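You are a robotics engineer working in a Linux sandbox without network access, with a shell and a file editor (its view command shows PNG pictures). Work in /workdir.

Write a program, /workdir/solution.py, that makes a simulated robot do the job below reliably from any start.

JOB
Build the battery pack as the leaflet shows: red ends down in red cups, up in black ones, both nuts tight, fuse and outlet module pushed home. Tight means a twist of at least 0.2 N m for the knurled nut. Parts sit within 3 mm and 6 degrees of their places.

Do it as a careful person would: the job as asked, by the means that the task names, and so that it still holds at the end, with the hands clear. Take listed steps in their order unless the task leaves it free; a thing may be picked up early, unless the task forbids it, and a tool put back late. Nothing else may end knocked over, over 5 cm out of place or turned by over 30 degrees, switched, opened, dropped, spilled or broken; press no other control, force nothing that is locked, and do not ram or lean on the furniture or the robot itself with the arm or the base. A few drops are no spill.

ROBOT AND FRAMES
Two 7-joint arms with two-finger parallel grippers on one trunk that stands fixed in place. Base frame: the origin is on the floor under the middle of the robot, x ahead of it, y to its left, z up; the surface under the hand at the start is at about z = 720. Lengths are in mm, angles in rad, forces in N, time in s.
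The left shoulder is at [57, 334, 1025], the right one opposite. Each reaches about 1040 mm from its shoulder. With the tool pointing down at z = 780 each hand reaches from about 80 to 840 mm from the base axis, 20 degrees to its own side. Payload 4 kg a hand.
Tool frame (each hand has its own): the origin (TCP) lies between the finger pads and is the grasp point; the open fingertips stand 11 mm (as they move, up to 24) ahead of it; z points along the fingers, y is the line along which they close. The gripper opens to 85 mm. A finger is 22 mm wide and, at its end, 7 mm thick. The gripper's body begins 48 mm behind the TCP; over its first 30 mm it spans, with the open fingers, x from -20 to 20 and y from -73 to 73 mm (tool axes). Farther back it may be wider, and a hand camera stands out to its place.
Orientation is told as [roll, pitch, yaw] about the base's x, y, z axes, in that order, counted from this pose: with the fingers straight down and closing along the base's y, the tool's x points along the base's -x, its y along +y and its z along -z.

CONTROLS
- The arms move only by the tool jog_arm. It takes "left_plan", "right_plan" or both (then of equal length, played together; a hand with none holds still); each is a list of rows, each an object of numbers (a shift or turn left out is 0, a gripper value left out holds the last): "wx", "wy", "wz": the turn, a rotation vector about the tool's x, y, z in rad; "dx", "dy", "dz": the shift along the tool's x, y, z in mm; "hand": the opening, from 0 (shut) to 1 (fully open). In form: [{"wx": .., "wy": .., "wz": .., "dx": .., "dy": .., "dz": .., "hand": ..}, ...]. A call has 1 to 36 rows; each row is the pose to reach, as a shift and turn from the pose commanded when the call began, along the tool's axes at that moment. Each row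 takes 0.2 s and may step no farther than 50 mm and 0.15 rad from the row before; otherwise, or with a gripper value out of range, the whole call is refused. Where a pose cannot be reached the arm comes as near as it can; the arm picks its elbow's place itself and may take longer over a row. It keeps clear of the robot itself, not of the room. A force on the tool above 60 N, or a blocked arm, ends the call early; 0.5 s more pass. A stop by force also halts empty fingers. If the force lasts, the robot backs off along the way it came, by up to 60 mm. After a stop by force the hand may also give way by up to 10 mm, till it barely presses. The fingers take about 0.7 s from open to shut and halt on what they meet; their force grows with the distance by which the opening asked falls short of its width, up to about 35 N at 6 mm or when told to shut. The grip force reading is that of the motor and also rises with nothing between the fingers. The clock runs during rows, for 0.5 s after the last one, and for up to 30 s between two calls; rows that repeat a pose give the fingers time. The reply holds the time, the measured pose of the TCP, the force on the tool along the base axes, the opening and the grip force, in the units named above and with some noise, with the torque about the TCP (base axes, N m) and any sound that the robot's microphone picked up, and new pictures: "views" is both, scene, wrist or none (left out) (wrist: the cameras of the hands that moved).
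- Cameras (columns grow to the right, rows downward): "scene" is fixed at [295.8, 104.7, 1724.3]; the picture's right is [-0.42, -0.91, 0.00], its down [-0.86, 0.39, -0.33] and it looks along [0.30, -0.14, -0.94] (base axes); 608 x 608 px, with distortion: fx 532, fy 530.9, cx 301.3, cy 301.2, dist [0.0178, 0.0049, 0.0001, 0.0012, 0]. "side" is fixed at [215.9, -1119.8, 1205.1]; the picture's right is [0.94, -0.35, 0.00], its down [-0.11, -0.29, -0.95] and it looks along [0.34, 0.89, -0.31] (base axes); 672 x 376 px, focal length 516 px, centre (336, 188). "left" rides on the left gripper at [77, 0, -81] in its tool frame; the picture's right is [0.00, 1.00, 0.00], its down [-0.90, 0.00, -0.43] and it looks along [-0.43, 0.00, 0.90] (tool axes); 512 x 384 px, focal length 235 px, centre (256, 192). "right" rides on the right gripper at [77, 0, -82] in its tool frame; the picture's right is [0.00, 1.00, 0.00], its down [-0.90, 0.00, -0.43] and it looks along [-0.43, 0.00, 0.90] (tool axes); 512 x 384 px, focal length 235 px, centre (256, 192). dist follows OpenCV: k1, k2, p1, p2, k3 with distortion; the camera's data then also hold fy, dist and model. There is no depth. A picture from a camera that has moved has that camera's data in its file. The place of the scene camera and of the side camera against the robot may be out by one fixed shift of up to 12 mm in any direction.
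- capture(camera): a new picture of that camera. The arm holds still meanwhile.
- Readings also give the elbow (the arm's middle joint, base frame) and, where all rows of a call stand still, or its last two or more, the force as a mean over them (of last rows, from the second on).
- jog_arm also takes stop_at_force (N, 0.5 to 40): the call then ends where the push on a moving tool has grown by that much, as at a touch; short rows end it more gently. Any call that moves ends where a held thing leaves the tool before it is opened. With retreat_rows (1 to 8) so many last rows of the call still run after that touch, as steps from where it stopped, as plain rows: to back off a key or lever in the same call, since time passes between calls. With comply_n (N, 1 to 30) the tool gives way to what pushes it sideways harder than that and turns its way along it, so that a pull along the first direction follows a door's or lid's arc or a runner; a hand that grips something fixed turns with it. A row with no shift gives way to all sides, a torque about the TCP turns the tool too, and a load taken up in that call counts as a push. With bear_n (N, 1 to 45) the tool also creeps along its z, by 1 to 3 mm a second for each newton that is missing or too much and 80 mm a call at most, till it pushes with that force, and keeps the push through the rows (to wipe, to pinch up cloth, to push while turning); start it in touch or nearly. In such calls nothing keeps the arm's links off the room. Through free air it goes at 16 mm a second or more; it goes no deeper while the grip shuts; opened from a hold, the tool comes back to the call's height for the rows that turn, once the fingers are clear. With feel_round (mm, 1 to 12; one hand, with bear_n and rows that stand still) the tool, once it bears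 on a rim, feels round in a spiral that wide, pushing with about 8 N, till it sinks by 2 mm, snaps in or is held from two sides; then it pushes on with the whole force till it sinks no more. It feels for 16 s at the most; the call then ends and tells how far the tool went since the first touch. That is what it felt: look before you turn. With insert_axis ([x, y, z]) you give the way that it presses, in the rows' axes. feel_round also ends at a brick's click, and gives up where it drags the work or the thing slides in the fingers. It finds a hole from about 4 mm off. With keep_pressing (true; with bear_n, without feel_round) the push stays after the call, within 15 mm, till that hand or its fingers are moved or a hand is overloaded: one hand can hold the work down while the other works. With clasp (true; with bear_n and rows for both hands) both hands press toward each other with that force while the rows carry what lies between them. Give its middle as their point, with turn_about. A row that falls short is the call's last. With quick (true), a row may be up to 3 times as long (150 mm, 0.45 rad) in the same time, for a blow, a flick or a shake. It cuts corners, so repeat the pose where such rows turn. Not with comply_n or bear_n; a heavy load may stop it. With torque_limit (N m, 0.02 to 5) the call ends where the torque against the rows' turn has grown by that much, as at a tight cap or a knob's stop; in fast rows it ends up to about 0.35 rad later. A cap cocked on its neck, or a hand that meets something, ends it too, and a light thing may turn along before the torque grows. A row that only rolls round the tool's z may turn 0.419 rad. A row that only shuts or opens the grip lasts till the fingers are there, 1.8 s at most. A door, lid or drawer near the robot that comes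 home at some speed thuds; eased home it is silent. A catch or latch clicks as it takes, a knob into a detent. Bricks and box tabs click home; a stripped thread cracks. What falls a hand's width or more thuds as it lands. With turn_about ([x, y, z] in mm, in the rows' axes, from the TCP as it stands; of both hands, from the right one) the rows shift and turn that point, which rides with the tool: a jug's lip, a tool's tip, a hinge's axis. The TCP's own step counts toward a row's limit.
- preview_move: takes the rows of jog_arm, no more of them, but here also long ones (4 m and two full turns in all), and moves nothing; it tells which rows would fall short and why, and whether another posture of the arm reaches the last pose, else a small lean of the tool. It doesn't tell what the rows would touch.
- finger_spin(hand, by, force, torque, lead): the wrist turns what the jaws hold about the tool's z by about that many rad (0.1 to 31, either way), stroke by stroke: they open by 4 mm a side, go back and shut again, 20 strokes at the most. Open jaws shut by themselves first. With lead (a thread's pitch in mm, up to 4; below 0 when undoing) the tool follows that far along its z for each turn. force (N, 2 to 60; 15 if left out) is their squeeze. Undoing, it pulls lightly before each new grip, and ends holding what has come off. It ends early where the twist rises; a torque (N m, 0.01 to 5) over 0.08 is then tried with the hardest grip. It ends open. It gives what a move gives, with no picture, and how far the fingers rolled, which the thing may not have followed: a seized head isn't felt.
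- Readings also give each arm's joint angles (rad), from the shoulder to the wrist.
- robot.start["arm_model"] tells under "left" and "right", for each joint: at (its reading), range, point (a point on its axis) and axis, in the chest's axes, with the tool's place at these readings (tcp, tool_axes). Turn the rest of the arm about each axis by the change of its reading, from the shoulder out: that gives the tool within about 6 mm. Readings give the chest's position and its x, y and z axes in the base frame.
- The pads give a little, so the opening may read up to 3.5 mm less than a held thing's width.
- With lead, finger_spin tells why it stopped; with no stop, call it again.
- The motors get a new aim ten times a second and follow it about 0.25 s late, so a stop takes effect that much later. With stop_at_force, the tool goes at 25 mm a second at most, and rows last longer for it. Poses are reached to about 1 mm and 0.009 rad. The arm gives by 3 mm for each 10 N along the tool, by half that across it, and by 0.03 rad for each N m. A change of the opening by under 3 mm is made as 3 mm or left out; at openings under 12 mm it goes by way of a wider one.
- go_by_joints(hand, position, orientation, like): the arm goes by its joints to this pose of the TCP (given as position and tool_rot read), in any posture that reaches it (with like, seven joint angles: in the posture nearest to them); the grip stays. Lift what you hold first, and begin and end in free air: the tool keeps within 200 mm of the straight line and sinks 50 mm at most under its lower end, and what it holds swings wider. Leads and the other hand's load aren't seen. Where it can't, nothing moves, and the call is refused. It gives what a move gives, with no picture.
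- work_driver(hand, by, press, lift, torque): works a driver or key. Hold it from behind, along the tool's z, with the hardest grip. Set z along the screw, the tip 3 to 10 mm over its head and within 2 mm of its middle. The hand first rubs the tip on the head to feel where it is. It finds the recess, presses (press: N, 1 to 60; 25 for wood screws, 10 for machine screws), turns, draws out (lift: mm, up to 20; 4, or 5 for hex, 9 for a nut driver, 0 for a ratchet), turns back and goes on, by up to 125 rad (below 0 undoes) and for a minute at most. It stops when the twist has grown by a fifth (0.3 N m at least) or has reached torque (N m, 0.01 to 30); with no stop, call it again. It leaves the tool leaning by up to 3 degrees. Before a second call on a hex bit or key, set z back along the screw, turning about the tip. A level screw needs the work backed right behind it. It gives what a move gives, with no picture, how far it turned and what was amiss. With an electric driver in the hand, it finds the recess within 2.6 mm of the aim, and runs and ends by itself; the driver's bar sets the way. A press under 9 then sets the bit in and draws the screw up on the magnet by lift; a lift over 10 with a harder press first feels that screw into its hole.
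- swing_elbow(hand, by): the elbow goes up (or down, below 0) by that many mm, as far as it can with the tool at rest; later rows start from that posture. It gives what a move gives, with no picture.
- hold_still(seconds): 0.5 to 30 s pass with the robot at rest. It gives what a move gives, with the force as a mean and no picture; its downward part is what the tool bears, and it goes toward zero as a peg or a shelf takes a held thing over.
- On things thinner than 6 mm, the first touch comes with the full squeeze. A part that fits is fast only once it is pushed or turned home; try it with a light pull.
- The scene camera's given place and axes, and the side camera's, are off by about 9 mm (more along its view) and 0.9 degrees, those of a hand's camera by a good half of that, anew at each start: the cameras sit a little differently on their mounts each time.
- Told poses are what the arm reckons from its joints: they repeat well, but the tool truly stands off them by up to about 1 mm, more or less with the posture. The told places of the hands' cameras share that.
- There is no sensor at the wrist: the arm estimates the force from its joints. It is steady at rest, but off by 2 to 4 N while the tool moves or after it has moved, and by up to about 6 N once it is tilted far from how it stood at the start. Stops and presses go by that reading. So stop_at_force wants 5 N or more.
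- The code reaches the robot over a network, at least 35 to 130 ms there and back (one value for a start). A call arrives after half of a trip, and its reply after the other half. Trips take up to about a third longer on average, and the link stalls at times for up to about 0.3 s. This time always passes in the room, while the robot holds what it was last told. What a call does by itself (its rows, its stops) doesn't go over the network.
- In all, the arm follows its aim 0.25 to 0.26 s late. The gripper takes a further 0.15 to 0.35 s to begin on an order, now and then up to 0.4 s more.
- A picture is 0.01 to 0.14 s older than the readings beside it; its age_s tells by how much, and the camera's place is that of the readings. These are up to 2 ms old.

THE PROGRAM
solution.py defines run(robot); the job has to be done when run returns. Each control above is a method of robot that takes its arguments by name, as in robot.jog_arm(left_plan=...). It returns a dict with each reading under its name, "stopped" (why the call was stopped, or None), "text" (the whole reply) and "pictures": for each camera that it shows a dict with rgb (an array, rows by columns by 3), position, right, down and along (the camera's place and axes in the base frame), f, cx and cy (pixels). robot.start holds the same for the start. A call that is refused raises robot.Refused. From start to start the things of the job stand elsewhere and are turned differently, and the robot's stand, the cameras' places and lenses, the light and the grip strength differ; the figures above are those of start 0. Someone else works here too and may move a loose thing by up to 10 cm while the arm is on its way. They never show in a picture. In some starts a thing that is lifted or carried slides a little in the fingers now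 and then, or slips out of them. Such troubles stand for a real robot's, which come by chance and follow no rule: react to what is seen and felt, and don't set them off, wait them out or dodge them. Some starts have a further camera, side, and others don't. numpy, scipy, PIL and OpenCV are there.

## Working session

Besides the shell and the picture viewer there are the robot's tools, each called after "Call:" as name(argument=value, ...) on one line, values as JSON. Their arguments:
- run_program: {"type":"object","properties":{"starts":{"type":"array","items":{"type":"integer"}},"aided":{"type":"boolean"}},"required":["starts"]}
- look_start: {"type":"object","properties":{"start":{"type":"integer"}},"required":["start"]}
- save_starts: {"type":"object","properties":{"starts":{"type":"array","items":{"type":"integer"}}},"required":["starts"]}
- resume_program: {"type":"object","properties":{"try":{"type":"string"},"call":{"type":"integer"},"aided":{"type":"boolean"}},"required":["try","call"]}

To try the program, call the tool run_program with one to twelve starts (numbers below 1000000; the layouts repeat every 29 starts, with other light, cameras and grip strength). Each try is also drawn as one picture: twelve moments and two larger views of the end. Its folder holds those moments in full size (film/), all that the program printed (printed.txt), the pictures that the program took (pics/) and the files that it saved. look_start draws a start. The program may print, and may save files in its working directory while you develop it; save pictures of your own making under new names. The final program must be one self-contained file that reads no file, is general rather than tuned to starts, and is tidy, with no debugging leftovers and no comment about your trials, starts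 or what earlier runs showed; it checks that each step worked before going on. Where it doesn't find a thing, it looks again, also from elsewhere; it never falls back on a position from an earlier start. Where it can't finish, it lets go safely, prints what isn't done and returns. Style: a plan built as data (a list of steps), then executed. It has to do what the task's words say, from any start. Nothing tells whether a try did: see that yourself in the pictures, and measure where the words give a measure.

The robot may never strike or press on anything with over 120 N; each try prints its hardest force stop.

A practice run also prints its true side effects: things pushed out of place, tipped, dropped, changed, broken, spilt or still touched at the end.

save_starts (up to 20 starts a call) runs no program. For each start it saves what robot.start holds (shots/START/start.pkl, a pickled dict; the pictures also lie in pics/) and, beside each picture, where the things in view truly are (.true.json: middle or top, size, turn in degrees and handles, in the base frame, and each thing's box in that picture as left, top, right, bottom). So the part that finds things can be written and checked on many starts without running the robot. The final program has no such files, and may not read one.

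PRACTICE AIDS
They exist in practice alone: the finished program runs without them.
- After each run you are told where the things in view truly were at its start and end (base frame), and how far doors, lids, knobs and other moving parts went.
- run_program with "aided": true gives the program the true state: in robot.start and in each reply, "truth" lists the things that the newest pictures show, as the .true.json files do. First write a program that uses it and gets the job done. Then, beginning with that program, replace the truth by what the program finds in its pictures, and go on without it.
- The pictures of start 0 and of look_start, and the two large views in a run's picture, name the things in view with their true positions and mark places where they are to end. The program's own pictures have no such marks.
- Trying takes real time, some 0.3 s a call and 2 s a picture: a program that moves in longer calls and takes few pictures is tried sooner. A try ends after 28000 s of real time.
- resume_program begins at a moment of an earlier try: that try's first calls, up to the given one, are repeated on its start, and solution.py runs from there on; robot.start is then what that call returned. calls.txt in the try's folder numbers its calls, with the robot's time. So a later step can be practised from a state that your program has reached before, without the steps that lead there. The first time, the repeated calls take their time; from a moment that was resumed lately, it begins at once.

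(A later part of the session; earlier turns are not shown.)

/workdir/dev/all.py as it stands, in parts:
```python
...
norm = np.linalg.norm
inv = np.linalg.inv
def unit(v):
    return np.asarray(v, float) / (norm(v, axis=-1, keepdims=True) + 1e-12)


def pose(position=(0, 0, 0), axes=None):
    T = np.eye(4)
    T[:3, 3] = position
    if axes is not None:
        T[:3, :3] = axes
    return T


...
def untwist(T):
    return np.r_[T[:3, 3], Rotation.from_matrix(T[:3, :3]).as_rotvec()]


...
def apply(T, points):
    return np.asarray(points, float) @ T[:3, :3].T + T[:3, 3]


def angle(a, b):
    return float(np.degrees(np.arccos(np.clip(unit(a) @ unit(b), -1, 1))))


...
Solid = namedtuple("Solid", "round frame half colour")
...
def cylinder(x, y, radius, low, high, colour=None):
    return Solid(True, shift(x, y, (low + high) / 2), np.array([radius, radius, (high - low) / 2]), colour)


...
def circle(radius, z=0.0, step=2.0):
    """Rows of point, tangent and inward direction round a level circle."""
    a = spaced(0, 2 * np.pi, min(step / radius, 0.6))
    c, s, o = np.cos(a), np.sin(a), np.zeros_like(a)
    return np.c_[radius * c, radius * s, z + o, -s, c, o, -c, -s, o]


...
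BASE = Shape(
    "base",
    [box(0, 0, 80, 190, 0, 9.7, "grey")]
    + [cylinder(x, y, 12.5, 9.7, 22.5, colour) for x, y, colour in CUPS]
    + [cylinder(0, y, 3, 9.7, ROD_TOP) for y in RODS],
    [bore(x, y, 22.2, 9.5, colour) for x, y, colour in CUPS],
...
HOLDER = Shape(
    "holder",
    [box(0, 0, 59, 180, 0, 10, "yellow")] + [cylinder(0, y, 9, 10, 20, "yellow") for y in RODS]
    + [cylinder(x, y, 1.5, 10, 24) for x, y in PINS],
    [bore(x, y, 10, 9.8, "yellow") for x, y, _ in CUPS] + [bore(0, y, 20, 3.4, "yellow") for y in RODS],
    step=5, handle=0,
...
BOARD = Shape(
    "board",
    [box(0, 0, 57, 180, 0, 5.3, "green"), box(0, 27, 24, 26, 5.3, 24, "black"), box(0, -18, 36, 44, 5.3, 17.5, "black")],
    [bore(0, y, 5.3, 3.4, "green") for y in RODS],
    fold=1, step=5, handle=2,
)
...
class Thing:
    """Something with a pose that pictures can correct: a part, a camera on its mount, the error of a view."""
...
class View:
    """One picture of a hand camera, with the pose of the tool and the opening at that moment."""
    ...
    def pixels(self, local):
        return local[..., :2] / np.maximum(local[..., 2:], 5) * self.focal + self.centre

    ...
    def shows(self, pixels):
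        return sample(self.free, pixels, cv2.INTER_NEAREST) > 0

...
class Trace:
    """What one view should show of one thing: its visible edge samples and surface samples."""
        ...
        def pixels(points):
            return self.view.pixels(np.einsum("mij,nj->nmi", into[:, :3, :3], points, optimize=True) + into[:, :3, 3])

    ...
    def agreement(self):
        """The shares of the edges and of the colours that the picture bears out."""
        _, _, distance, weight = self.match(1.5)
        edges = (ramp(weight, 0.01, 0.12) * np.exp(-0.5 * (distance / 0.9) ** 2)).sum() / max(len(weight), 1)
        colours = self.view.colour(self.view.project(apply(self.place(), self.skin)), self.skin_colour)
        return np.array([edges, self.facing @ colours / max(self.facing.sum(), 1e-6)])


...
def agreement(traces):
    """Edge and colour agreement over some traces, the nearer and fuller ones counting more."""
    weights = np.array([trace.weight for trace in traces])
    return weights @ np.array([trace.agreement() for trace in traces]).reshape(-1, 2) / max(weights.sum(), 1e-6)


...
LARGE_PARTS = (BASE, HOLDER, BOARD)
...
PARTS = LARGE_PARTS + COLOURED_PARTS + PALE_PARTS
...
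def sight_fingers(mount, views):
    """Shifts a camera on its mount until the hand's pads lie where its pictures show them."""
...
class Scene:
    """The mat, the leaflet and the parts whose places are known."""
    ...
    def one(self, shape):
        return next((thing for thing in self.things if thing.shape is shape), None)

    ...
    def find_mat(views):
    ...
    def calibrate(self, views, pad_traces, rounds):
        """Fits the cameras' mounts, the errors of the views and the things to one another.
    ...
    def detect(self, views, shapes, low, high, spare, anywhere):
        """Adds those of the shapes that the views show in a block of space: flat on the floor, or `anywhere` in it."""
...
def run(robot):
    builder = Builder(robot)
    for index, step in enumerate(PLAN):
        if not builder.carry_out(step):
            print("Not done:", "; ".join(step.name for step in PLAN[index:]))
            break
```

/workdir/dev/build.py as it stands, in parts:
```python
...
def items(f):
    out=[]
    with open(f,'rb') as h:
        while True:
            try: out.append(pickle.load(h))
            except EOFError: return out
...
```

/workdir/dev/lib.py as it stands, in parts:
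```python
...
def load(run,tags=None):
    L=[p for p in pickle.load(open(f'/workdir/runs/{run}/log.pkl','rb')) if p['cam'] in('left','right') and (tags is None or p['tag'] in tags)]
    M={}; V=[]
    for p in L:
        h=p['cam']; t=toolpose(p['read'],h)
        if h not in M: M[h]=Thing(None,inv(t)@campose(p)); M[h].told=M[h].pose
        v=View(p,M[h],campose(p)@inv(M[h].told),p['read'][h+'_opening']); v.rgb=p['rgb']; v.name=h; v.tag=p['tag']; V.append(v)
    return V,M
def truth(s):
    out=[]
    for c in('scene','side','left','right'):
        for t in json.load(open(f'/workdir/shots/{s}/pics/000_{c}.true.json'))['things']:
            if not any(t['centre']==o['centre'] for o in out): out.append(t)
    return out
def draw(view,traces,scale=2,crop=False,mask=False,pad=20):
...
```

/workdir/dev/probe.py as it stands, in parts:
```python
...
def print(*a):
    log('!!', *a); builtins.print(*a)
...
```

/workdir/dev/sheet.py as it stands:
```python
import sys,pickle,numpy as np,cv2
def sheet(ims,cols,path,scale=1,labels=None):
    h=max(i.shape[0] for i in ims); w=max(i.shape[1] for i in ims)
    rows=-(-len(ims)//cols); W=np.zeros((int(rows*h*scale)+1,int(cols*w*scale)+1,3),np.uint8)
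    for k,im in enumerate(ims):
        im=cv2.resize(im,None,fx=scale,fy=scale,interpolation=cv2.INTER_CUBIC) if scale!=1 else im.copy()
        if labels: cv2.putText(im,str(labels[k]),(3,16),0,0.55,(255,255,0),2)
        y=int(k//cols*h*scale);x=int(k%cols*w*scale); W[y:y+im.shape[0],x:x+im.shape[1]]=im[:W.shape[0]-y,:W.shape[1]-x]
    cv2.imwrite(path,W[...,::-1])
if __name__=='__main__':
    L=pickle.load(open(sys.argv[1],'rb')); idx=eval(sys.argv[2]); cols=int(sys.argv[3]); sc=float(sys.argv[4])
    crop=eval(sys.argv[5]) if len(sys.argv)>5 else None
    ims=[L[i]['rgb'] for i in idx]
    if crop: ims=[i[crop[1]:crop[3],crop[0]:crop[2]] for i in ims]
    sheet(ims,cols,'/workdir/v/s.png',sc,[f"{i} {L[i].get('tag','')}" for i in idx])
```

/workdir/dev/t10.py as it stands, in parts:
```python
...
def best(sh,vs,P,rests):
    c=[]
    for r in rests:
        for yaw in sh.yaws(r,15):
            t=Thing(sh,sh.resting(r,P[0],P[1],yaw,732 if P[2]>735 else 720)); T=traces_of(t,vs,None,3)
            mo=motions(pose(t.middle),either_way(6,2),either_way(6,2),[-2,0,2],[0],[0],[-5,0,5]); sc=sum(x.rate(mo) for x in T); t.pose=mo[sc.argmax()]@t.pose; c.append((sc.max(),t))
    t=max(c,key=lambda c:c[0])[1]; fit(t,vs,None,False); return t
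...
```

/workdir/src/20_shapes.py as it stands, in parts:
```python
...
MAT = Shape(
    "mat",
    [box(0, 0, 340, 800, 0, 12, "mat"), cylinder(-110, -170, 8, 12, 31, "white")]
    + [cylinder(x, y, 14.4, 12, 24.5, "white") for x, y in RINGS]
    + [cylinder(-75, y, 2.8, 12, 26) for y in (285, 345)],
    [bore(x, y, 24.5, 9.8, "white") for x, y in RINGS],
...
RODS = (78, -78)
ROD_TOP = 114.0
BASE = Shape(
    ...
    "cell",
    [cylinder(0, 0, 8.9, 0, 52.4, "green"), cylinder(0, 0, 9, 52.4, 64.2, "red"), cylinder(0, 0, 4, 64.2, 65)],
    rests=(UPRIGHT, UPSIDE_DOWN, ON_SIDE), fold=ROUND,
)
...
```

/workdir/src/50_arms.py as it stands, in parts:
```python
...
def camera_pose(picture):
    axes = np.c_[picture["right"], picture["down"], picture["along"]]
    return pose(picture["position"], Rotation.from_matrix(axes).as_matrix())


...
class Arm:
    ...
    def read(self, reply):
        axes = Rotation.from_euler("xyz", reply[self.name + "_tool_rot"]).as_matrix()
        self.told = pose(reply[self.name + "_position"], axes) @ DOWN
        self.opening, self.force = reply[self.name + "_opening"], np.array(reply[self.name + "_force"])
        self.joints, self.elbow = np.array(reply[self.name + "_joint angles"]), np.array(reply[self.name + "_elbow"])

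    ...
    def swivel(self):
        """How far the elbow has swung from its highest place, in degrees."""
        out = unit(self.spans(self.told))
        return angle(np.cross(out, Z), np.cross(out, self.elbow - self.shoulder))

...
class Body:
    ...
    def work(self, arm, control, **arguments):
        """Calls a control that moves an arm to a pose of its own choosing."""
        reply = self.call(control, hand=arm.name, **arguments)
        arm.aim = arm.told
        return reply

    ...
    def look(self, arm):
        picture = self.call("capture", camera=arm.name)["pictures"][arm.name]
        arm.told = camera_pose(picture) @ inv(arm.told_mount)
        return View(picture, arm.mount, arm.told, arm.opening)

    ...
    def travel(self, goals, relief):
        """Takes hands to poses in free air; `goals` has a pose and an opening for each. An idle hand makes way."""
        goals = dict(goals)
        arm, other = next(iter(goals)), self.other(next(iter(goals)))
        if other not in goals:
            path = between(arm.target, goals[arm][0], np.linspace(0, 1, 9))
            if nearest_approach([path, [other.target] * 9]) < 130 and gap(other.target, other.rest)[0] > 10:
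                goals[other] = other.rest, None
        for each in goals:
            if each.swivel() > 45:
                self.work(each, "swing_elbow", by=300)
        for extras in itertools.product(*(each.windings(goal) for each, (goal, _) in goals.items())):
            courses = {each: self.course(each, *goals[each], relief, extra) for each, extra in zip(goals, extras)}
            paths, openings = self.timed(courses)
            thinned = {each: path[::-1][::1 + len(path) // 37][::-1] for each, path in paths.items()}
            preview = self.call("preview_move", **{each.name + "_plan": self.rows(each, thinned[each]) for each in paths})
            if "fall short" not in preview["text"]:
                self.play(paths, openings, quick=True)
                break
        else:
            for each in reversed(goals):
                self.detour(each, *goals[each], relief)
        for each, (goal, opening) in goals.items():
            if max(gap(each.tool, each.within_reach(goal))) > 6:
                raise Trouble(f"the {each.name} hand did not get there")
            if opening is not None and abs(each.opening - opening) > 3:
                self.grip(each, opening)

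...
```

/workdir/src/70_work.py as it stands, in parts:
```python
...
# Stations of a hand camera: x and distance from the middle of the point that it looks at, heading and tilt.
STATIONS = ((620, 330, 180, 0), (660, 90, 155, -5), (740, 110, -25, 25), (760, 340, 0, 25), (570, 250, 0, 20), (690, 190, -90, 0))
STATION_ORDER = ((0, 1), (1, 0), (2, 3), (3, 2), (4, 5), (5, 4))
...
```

View /workdir/v/s.png

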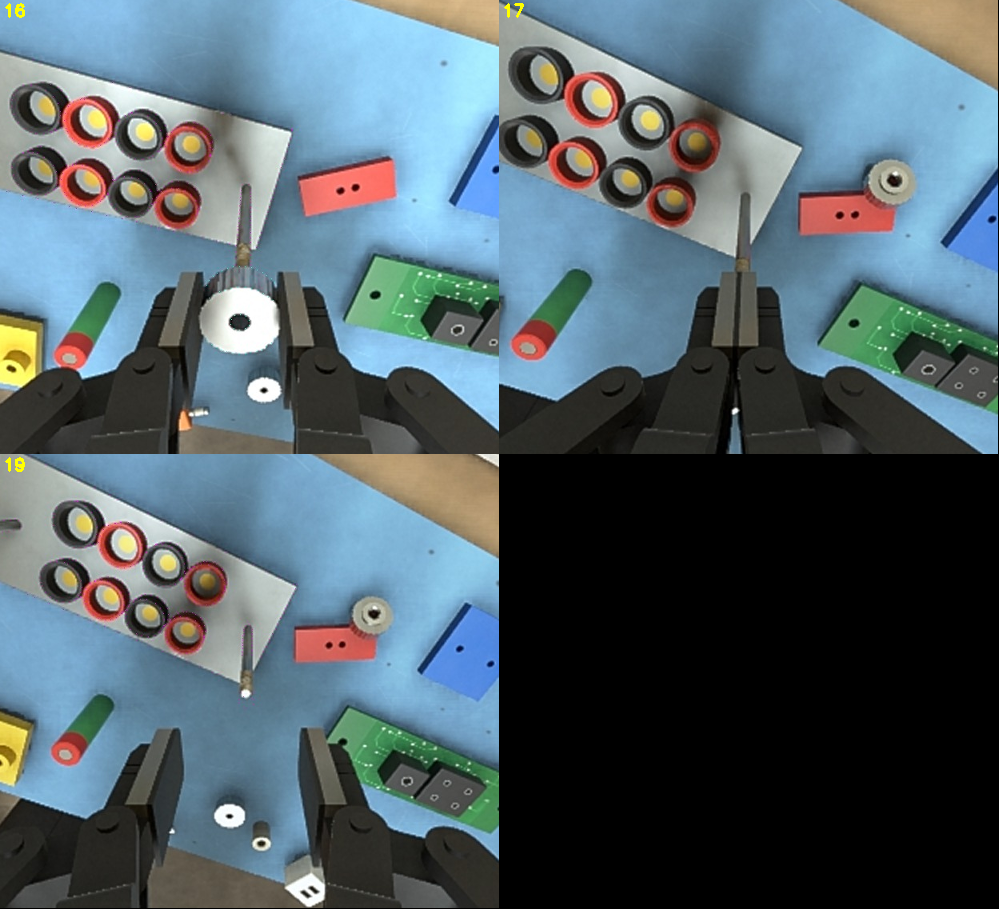

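```bash
cd /workdir; cat > dev/t18.py <<'E'
from lib import *
from build import items
V=items('/workdir/runs/009_start4/views.pkl')
ims=[]
for k,c in((14,(216,170,296,290)),(16,(216,170,296,290)),(17,(216,150,296,270)),(19,(216,150,296,270))):
    v=[x for x in V if x['k']==k][0]; im=cv2.imdecode(v['pic']['rgb'],1)
    ims.append(cv2.resize(im[c[1]:c[3],c[0]:c[2]],None,fx=4,fy=4,interpolation=cv2.INTER_CUBIC))
sheet(ims,4,'/workdir/v/s.png')
for t in truth(4):
    if 'base' in t['name'] or 'rod' in t['name']: print(t)
E
cd dev; python t18.py; grep -i "base" ../shots/*/pics/000_*.true.json -l | head -3; python - <<'E'
import json,glob
names={}
for f in glob.glob('/workdir/shots/*/pics/000_*.true.json'):
    for t in json.load(open(f))['things']: names.setdefault(t['name'],t)
for n,t in names.items(): print({k:v for k,v in t.items() if k!='box'})
E
```

```text
{'name': 'lithium cell', 'centre': [656.0, 180.0, 764.0], 'size': [18.0, 18.0, 65.0], 'yaw': -65.0, 'tilt': 0, 'foot_top_z': [732.0, 797.0]}
{'name': 'spacer sleeve', 'centre': [744.0, 62.0, 760.0], 'size': [16.0, 16.0, 55.0], 'yaw': -58.0, 'tilt': 0, 'foot_top_z': [732.0, 787.0]}
{'name': 'cell holder', 'centre': [550.0, -10.0, 750.0], 'size': [180.0, 59.0, 20.0], 'yaw': -90.0, 'tilt': 0, 'foot_top_z': [740.0, 760.0]}
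{'name': 'red link', 'centre': [718.0, -271.0, 737.0], 'size': [24.0, 56.0, 10.0], 'yaw': 75.0, 'tilt': 0, 'foot_top_z': [732.0, 742.0]}
{'name': 'blue link', 'centre': [751.0, -371.0, 737.0], 'size': [51.0, 56.0, 10.0], 'yaw': 79.0, 'tilt': 0, 'foot_top_z': [732.0, 742.0]}
{'name': 'black link', 'centre': [770.0, -440.0, 737.0], 'size': [24.0, 56.0, 10.0], 'yaw': -90.0, 'tilt': 0, 'foot_top_z': [732.0, 742.0]}
{'name': 'protection board', 'centre': [670.0, -400.0, 752.0], 'size': [180.0, 57.0, 24.0], 'yaw': -90.0, 'tilt': 0, 'foot_top_z': [740.0, 764.0]}
{'name': 'knurled nut', 'centre': [821.0, -314.0, 739.0], 'size': [26.0, 26.0, 15.0], 'yaw': -10.0, 'tilt': 0, 'foot_top_z': [732.0, 747.0]}
```

View /workdir/v/s.png

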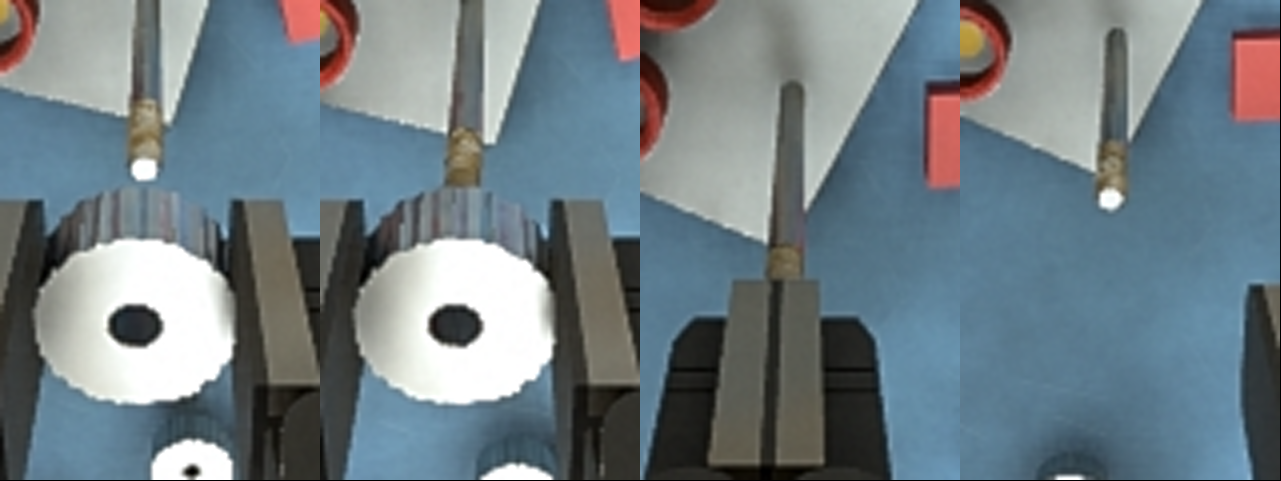

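```bash
cd /workdir; cat > dev/t18.py <<'E'
from lib import *
from build import items
V=items('/workdir/runs/009_start4/views.pkl')
rays=[]
for k,c,pts in((14,(216,170),{'tip':(144,169),'brass':(146,102)}),(19,(216,150),{'tip':(1110-960,200),'brass':(1112-960,144)})):
    v=[x for x in V if x['k']==k][0]; st=v['state']; a=st['arms'][1]
    cam=v['tool']@a['mount']; base=[t for t in st['things'] if t[0]=='base'][0][1]
    print(k,'tool',v['tool'][:3,3],'base',base[:3,3],angle(base[:3,2],Z))
    for n,(x,y) in pts.items():
        u=np.array([c[0]+(x+.5)/4-256,c[1]+(y+.5)/4-192,v['pic']['f']]); d=cam[:3,:3]@unit(u); o=cam[:3,3]
        foot=apply(base,[0,-78,0]); t=((foot-o)[:2]@d[:2])/(d[:2]@d[:2]); p=o+t*d; print('  ',n,p,'rod',foot)
        if n=='tip': rays.append((o,d))
A=sum(np.eye(3)-np.outer(d,d) for o,d in rays); print(np.linalg.solve(A,sum((np.eye(3)-np.outer(d,d))@o for o,d in rays)))
E
cd dev; python t18.py; cat ../runs/009_start4/printed.txt | head
```

```text
14 tool [ 720.44 -169.45  884.73] base [719.99 -90.66 730.96] 0.29525925236065426
   tip [ 720.44 -170.32  836.69] rod [ 720.05 -168.66  731.36]
   brass [ 720.46 -170.4   812.15] rod [ 720.05 -168.66  731.36]
19 tool [ 721.68 -168.91  904.79] base [720.38 -92.37 730.97] 0.2745493387632057
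   tip [ 720.46 -170.44  836.82] rod [ 720.43 -170.37  730.74]
   brass [ 720.44 -170.41  811.86] rod [ 720.43 -170.37  730.74]
[ 720.73 -170.29  837.29]
END t92 calls 49
```

```bash
cd /workdir; cat > dev/t18.py <<'E'
from lib import *
from build import items
ims=[]
for run,ks in(('009_start4',(5,6,7,8,11,12)),('009_start3',(14,19))):
  V=items(f'/workdir/runs/{run}/views.pkl'); st=[v for v in V if v['state']][0]['state']; base=[t for t in st['things'] if t[0]=='base'][0][1]
  for v in V:
    if v['k'] not in ks: continue
    a=st['arms'][v['arm']=='right']; cam=v['tool']@a['mount']; im=cv2.imdecode(v['pic']['rgb'],1)
    for y in(78,-78):
        P=apply(inv(cam)@base,[[0,y,z] for z in(80,105,114)]); u=P[:,:2]/P[:,2:]*v['pic']['f']+[255.5,191.5]
        c=u[1].round().astype(int)
        if not(25<c[0]<487 and 25<c[1]<359): continue
        t=cv2.resize(im[c[1]-25:c[1]+25,c[0]-25:c[0]+25],None,fx=5,fy=5,interpolation=cv2.INTER_CUBIC)
        for q in u: cv2.circle(t,tuple(((q-c+25.5)*5).astype(int)),2,(255,0,0),-1)
        ims.append(t)
sheet(ims[:12],6,'/workdir/v/s.png',0.9)
E
cd dev; python t18.py
```

```text
(no output)
```

View /workdir/v/s.png

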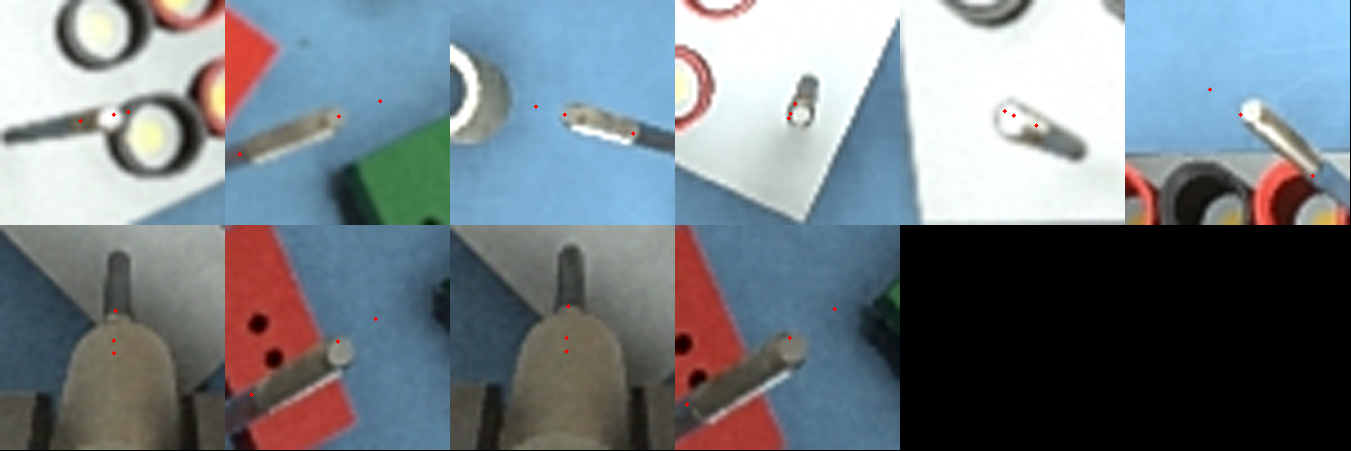

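```bash
cd /workdir; cat > dev/t19.py <<'E'
from lib import *
ims=[]
for s in (0,1,2,8,9,13,14,16,17,21):
    V,M=load('006_start%d'%s); S=pickle.load(open('S%d.pkl'%s,'rb')) if 0 else None
    S=Scene(); 
    pads=[t for m in {v.mount for v in V} for t in sight_fingers(m,[v for v in V if v.mount is m])]
    S.mat=S.find_mat(V); S.calibrate(V,pads,[(5,.02),(5,.02),(4,.05),(3,.1)]); S.fixtures=S.mat.solids; x,y,_=S.mat.middle
    S.detect(V,LARGE_PARTS,(x-190,y-420,737),(x+190,y+420,762),1,True); S.calibrate(V,pads,[(4,.05),(3,.1),(3,.2),(2,.4)])
    base=S.one(BASE).pose; best=[]
    for v in V:
        for y in(78,-78):
            P=apply(inv(v.frame)@base,[[0,y,z] for z in(80,105,114)]); u=v.pixels(P); c=u[1].round().astype(int)
            if 25<c[0]<487 and 25<c[1]<359 and v.shows(u).all(): best.append((norm(u[2]-u[1]),v,u,c))
    _,v,u,c=max(best,key=lambda b:b[0])
    t=cv2.resize(v.rgb[c[1]-25:c[1]+25,c[0]-25:c[0]+25],None,fx=5,fy=5,interpolation=cv2.INTER_CUBIC)
    for q in u: cv2.circle(t,tuple(((q-c+25.5)*5).astype(int)),2,(255,0,0),-1)
    ims.append(t); print(s,base[:3,3],angle(base[:3,2],Z),S.one(HOLDER).pose[:3,3],S.one(BOARD).pose[:3,3])
sheet(ims,5,'/workdir/v/s.png',0.8)
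E
cd dev; python t19.py
```

```text
0 [719.34 -39.67 731.15] 0.03346242274040552 [549.49  90.69 739.19] [ 669.   -299.65  739.08]
1 [720.85 -89.83 731.2 ] 0.23167481432622045 [550.85  40.04 739.24] [ 670.91 -349.74  739.05]
2 [720.31 -39.6  731.06] 0.20447051098101013 [550.07  90.25 739.5 ] [ 669.77 -299.84  739.19]
8 [720.41 -90.35 731.33] 0.21070606225960842 [549.79  39.23 739.37] [ 671.34 -350.92  739.1 ]
9 [ 720.16 -140.44  731.19] 0.13837121029327226 [549.9  -11.01 739.63] [ 670.77 -400.68  739.  ]
13 [720.27  10.21 731.34] 0.08227093770368935 [550.21 140.35 739.52] [ 669.79 -249.8   739.49]
14 [719.63 -90.83 731.06] 0.1698941500650541 [549.45  39.76 738.87] [ 669.32 -351.03  739.39]
16 [ 720.51 -189.51  730.44] 0.22776508887388366 [550.4  -59.6  739.18] [ 670.19 -450.29  738.48]
17 [720.28 -90.42 731.11] 0.19902508045253756 [550.22  39.61 739.36] [ 670.21 -350.24  739.36]
21 [719.82 -91.31 731.23] 0.32994613502577674 [549.31  38.39 739.45] [ 670.63 -351.78  739.29]
```

View /workdir/v/s.png

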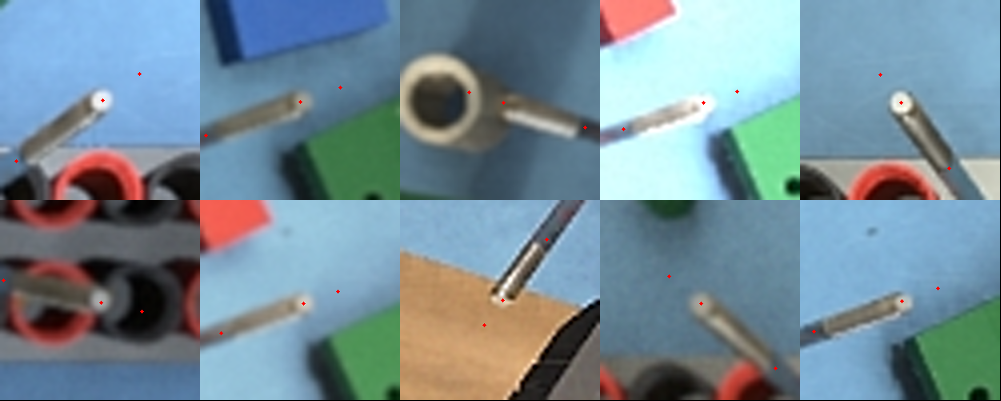

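```bash
cd /workdir; grep -h "load" runs/009_start0/log.txt | cut -c1-120; cat > dev/t20.py <<'E'
from lib import *
from build import items
ims=[];lab=[]
for run,ks in(('009_start0',(14,16,20,22,26,27,28,30)),('009_start3',(14,16)),('009_start13',(14,16))):
  for v in items(f'/workdir/runs/{run}/views.pkl'):
    if v['k'] in ks: ims.append(cv2.imdecode(v['pic']['rgb'],1)[150:330,186:326]); lab.append(run[9:]+':%d'%v['k'])
sheet(ims,6,'/workdir/v/s.png',1.8,lab)
E
cd dev; python t20.py
```

```text
   v14 load cell merit 0.54 off [ 1.75  0.06  0.02 -0.01  3.44 -0.  ] SLID
   v15 load cell merit 0.43 off [ 0.13 -0.06  0.04  0.08 -0.06  0.04] 
   v16 load cell merit 0.42 off [ 0.16  0.    0.05  0.09 -0.06  0.05] 
   v17 load cell merit 0.41 off [ 0.27  0.11  0.08  0.05 -0.1   0.03] 
   v18 load cell merit 0.40 off [ 0.13 -0.04  0.04  0.11 -0.01  0.07] 
   v21 load cell merit 0.54 off [ 0.12  0.15  0.06 -0.26 -0.02 -0.05] 
   v22 load cell merit 0.48 off [ 0.07  0.06  0.05 -0.15 -0.2  -0.03] 
   v23 load cell merit 0.49 off [ 0.1   0.09  0.05 -0.19 -0.08 -0.04] 
   v26 load cell merit 0.61 off [-0.09  0.22 -0.02 -0.23  0.12  0.  ] 
   v27 load cell merit 0.34 off [ 0.07  0.38  0.03 -0.09  0.02 -0.03] 
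   v28 load cell merit 0.27 off [ 6.16 -0.1   9.86  0.04  8.31  0.  ] SLID
   v29 load cell merit 0.34 off [ -7.57   0.12   6.9   -0.04 -13.52  -0.01] SLID
   v30 load cell merit 0.34 off [-2.9  -0.    9.82  0.07  9.97  0.02] SLID
   v31 load cell merit 0.46 off [  0.68   0.06   9.4   -0.03 -12.03  -0.01] SLID
   v32 load cell merit 0.40 off [-0.09  0.04 -0.02  0.04 -0.22  0.03] 
   v33 load cell merit 0.48 off [-0.12  0.16 -0.02 -0.02 -0.42 -0.01] 
   v34 load cell merit 0.51 off [-0.12  0.04 -0.02  0.01 -0.43  0.01] 
   v35 load cell merit 0.48 off [-0.08  0.11 -0.02 -0.04 -0.35 -0.02] 
   v36 load cell merit 0.51 off [-0.12  0.06 -0.02 -0.02 -0.34 -0.01] 
```

View /workdir/v/s.png

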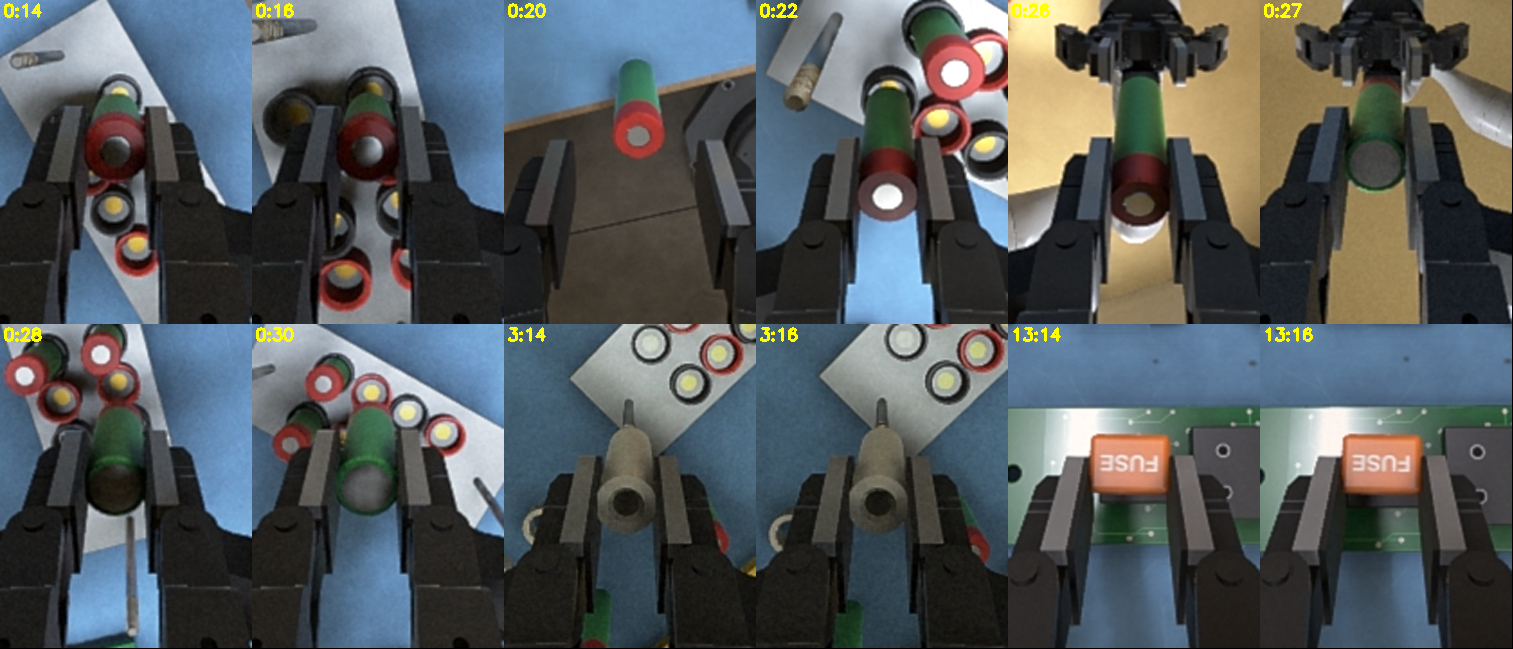

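```bash
cd /workdir; for s in 3 13; do sed -n '1,/STOCK/p' runs/009_start$s/log.txt | grep -v STOCK | sed -e 's/F\[[^]]*\]//g' -e 's/e\[[^]]*\]//g' -e "s/{'quick': True}//" | cut -c1-200; done; python - <<'E'
import pickle
st=pickle.load(open('/workdir/shots/3/start.pkl','rb'))
print(st['arm_model']['left']['range']); print(st['left_joint angles'],st['right_joint angles'])
E
```

```text
start 3 True
STEP sleeve 1 t0 call 0
   #2 t4.2 jog_arm  L [555.  279.6 948.1] r16 /0.00  o85.2 q7 2.8 sw 18 R [ 562.1 -237.8  964.8] r16 /0.14  o85.2 q7 -0.4 sw 15
   #3 t7.0 jog_arm  L [556.  279.3 949. ] r10 /0.00  o85.2 q7 2.8 sw 18 R [ 583.1 -174.2  940.4] r10 /0.38  o85.2 q7 -2.4 sw 41
   #7 t11.6 jog_arm  L [573.5 153.4 945. ] r16 /0.47  o85.2 q7 -0.6 sw 14 R [ 565.3 -300.9  944.7] r16 /0.59  o85.2 q7 0.7 sw 15
   #8 t14.3 jog_arm  L [584.9  74.5 943.2] r10 /0.24  o85.2 q7 -2.5 sw 64 R [ 554.3 -378.8  947.6] r10 /0.35  o85.2 q7 2.5 sw 61
   #11 t17.6 swing_elbow {'hand': 'left', 'by': 300} L [584.6  75.2 942.3]   o85.2
      stopped: None | text: left hand out of reach, approached as far as the arm can: row 1 | keys []
   #12 t20.3 swing_elbow {'hand': 'right', 'by': 300} R [ 553.9 -378.   947.5]   o85.2
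      stopped: None | text: right hand out of reach, approached as far as the arm can: row 1 | keys []
   #14 t24.1 jog_arm  L [710.2  73.6 955.5] r14 /0.02  o85.2 q7 -0.2 sw 24 R [ 729.1 -391.6  954.4] r14 /0.35  o85.2 q7 0.4 sw 11
   #18 t26.7 jog_arm  L [727.7 288.5 954.9] r4 /0.32  o85.2 q7 -0.4 sw 17 R [ 712.6 -175.5  955. ] r4 /0.25  o85.2 q7 0.5 sw 6
   #22 t30.0 jog_arm  L [555.8 201.1 957.3] r6 /0.36  o85.2 q7 -0.7 sw 11 R [ 691.1 -173.   946.8] r6 /0.31  o85.2 q7 1.3 sw 1
   #26 t32.8 jog_arm  L [689.7  75.6 949.5] r8 /0.20  o85.2 q7 1.0 sw 43 R [ 558.2 -300.7  957.2] r8 /0.24  o85.2 q7 0.1 sw 8
start 13 True
STEP fuse t0 call 0
   #2 t4.0 jog_arm  L [553.6 279.7 948.7] r16 /0.11  o85.3 q7 2.8 sw 18 R [ 558.2 -174.4  961.1] r16 /0.14  o85.3 q7 -0.7 sw 1
   #3 t6.6 jog_arm  L [553.7 279.7 948.7] r10 /0.11  o85.3 q7 2.8 sw 18 R [ 586.  -175.9  941.6] r10 /0.23  o85.3 q7 -2.7 sw 21
   #7 t11.2 jog_arm  L [573.  154.2 945.5] r16 /0.62  o85.3 q7 -0.6 sw 13 R [ 556.8 -380.2  948.7] r16 /0.16  o85.3 q7 -2.7 sw 25
   #8 t14.1 jog_arm  L [582.7  75.2 941.5] r10 /0.24  o85.3 q7 -2.5 sw 60 R [ 556.  -380.3  947.8] r10 /0.11  o85.3 q7 -2.7 sw 25
   #11 t17.3 swing_elbow {'hand': 'left', 'by': 300} L [583.   75.7 941.8]   o85.3
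      stopped: None | text: left hand out of reach, approached as far as the arm can: row 1 | keys []
   #13 t20.9 jog_arm  L [711.5  73.5 956.5] r14 /0.15  o85.3 q7 -0.2 sw 24 R [ 726.9 -388.8  954.1] r14 /0.45  o85.3 q7 0.0 sw 8
   #17 t23.6 jog_arm  L [727.6 288.8 955.9] r4 /0.24  o85.3 q7 -0.4 sw 17 R [ 710.5 -175.4  956.1] r4 /0.23  o85.3 q7 0.1 sw 13
   #21 t26.6 jog_arm  L [558.3 200.1 958.1] r6 /0.32  o85.3 q7 -0.7 sw 11 R [ 689.2 -175.7  948. ] r6 /0.26  o85.3 q7 1.2 sw 26
   #25 t29.5 jog_arm  L [689.7  73.9 949.5] r8 /0.40  o85.3 q7 1.0 sw 43 R [ 556.2 -300.1  956.6] r8 /0.14  o85.3 q7 -0.1 sw 3
[[-3.05433, 3.05433], [-2.19911, 2.19911], [-3.05433, 3.05433], [0.03491, 2.53073], [-3.05433, 3.05433], [-2.04204, 2.04204], [-3.05433, 3.05433]]
[0.157, 0.604, -0.508, 1.279, 0.288, 1.33, 2.485] [-0.67, 0.686, -1.185, 1.447, 0.634, 1.426, 2.618]
```

```bash
cd /workdir; python - <<'E'
import re
def sub(f,a,b):
    s=open(f).read(); assert s.count(a)==1,(f,a,s.count(a)); open(f,'w').write(s.replace(a,b))
sub('src/20_shapes.py','ROD_TOP = 114.0','ROD_TOP = 104.5')
sub('src/20_shapes.py','''    [cylinder(0, 0, 8.9, 0, 52.4, "green"), cylinder(0, 0, 9, 52.4, 64.2, "red"), cylinder(0, 0, 4, 64.2, 65)],
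''','''    [cylinder(0, 0, 8.9, 0.3, 52.4, "green"), cylinder(0, 0, 9, 52.4, 64.2, "red"),
     cylinder(0, 0, 4, 64.2, 65), cylinder(0, 0, 7.6, 0, 0.3)],
''')
sub('src/50_arms.py','''        arm.told = camera_pose(picture) @ inv(arm.told_mount)
''','')
sub('src/50_arms.py','''        for each in goals:
            if each.swivel() > 45:
                self.work(each, "swing_elbow", by=300)
''','')
sub('src/70_work.py','(660, 90, 155, -5)','(660, 110, 225, -5)')
E
cat > dev/t21.py <<'E'
from lib import *
from build import items
SH={s.name:s for s in PARTS}
def rebuild(v):
    st=v['state']; S=Scene(); S.mat=Thing(MAT,st['mat']); S.fixtures=[Solid(*f) for f in st['fixtures']]
    def th(e): t=Thing(SH[e[0]],e[1]); t.askew,t.gripped=e[2:4]; return t
    S.things=[th(e) for e in st['things']]; S.pack=[S.things[i] for i in st['pack']]
    a=st['arms'][v['arm']=='right']; pic=dict(v['pic']); pic['rgb']=cv2.imdecode(pic['rgb'],1)
    view=View(pic,Thing(None,a['mount']),v['tool'],v['opening']); view.rgb=pic['rgb']; view.k=v['k']
    return S,view,(th(a['load']) if a['load'] else None)
if __name__=='__main__':
    ims=[];lab=[]
    for run,ks in(('009_start0',((14,14),(16,14),(22,21),(26,26),(27,27),(28,27),(30,27))),('009_start3',((14,14),)),('009_start13',((14,14),)),('009_start4',((14,14),))):
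        V={v['k']:v for v in items(f'/workdir/runs/{run}/views.pkl')}
        for k,k0 in ks:
            S,view,_=rebuild(V[k]); load=rebuild(V[k0])[2]; load.pose=load.gripped
            t=Trace(view,load,None,True); print(run,k,t.agreement(),len(t.rows),untwist(load.pose)[:3])
            ims.append(draw(view,[t],5)[5*170:5*290,5*216:5*296]); lab.append(run[9:]+':%d'%k)
    sheet(ims,5,'/workdir/v/s.png',0.75,lab)
E
cd dev; python t21.py
```

```text
009_start0 14 [0.26 0.75] 94 [-19.97   0.    65.77]
009_start0 16 [0.22 0.61] 94 [-19.97   0.    65.77]
009_start0 22 [0.57 0.69] 100 [-5.95  0.   70.62]
009_start0 26 [0.61 0.81] 98 [-0.27  0.   69.94]
009_start0 27 [0.48 0.66] 110 [ 1.81 -0.    6.43]
009_start0 28 [0.47 0.85] 110 [ 1.81 -0.    6.43]
009_start0 30 [0.58 0.85] 110 [ 1.81 -0.    6.43]
009_start3 14 [0.38 0.6 ] 55 [-10.56  -0.    58.42]
009_start13 14 [0.69 0.34] 32 [ 0.04 -0.   32.09]
009_start4 14 [0.81 0.99] 50 [-0.51  0.   25.11]
```

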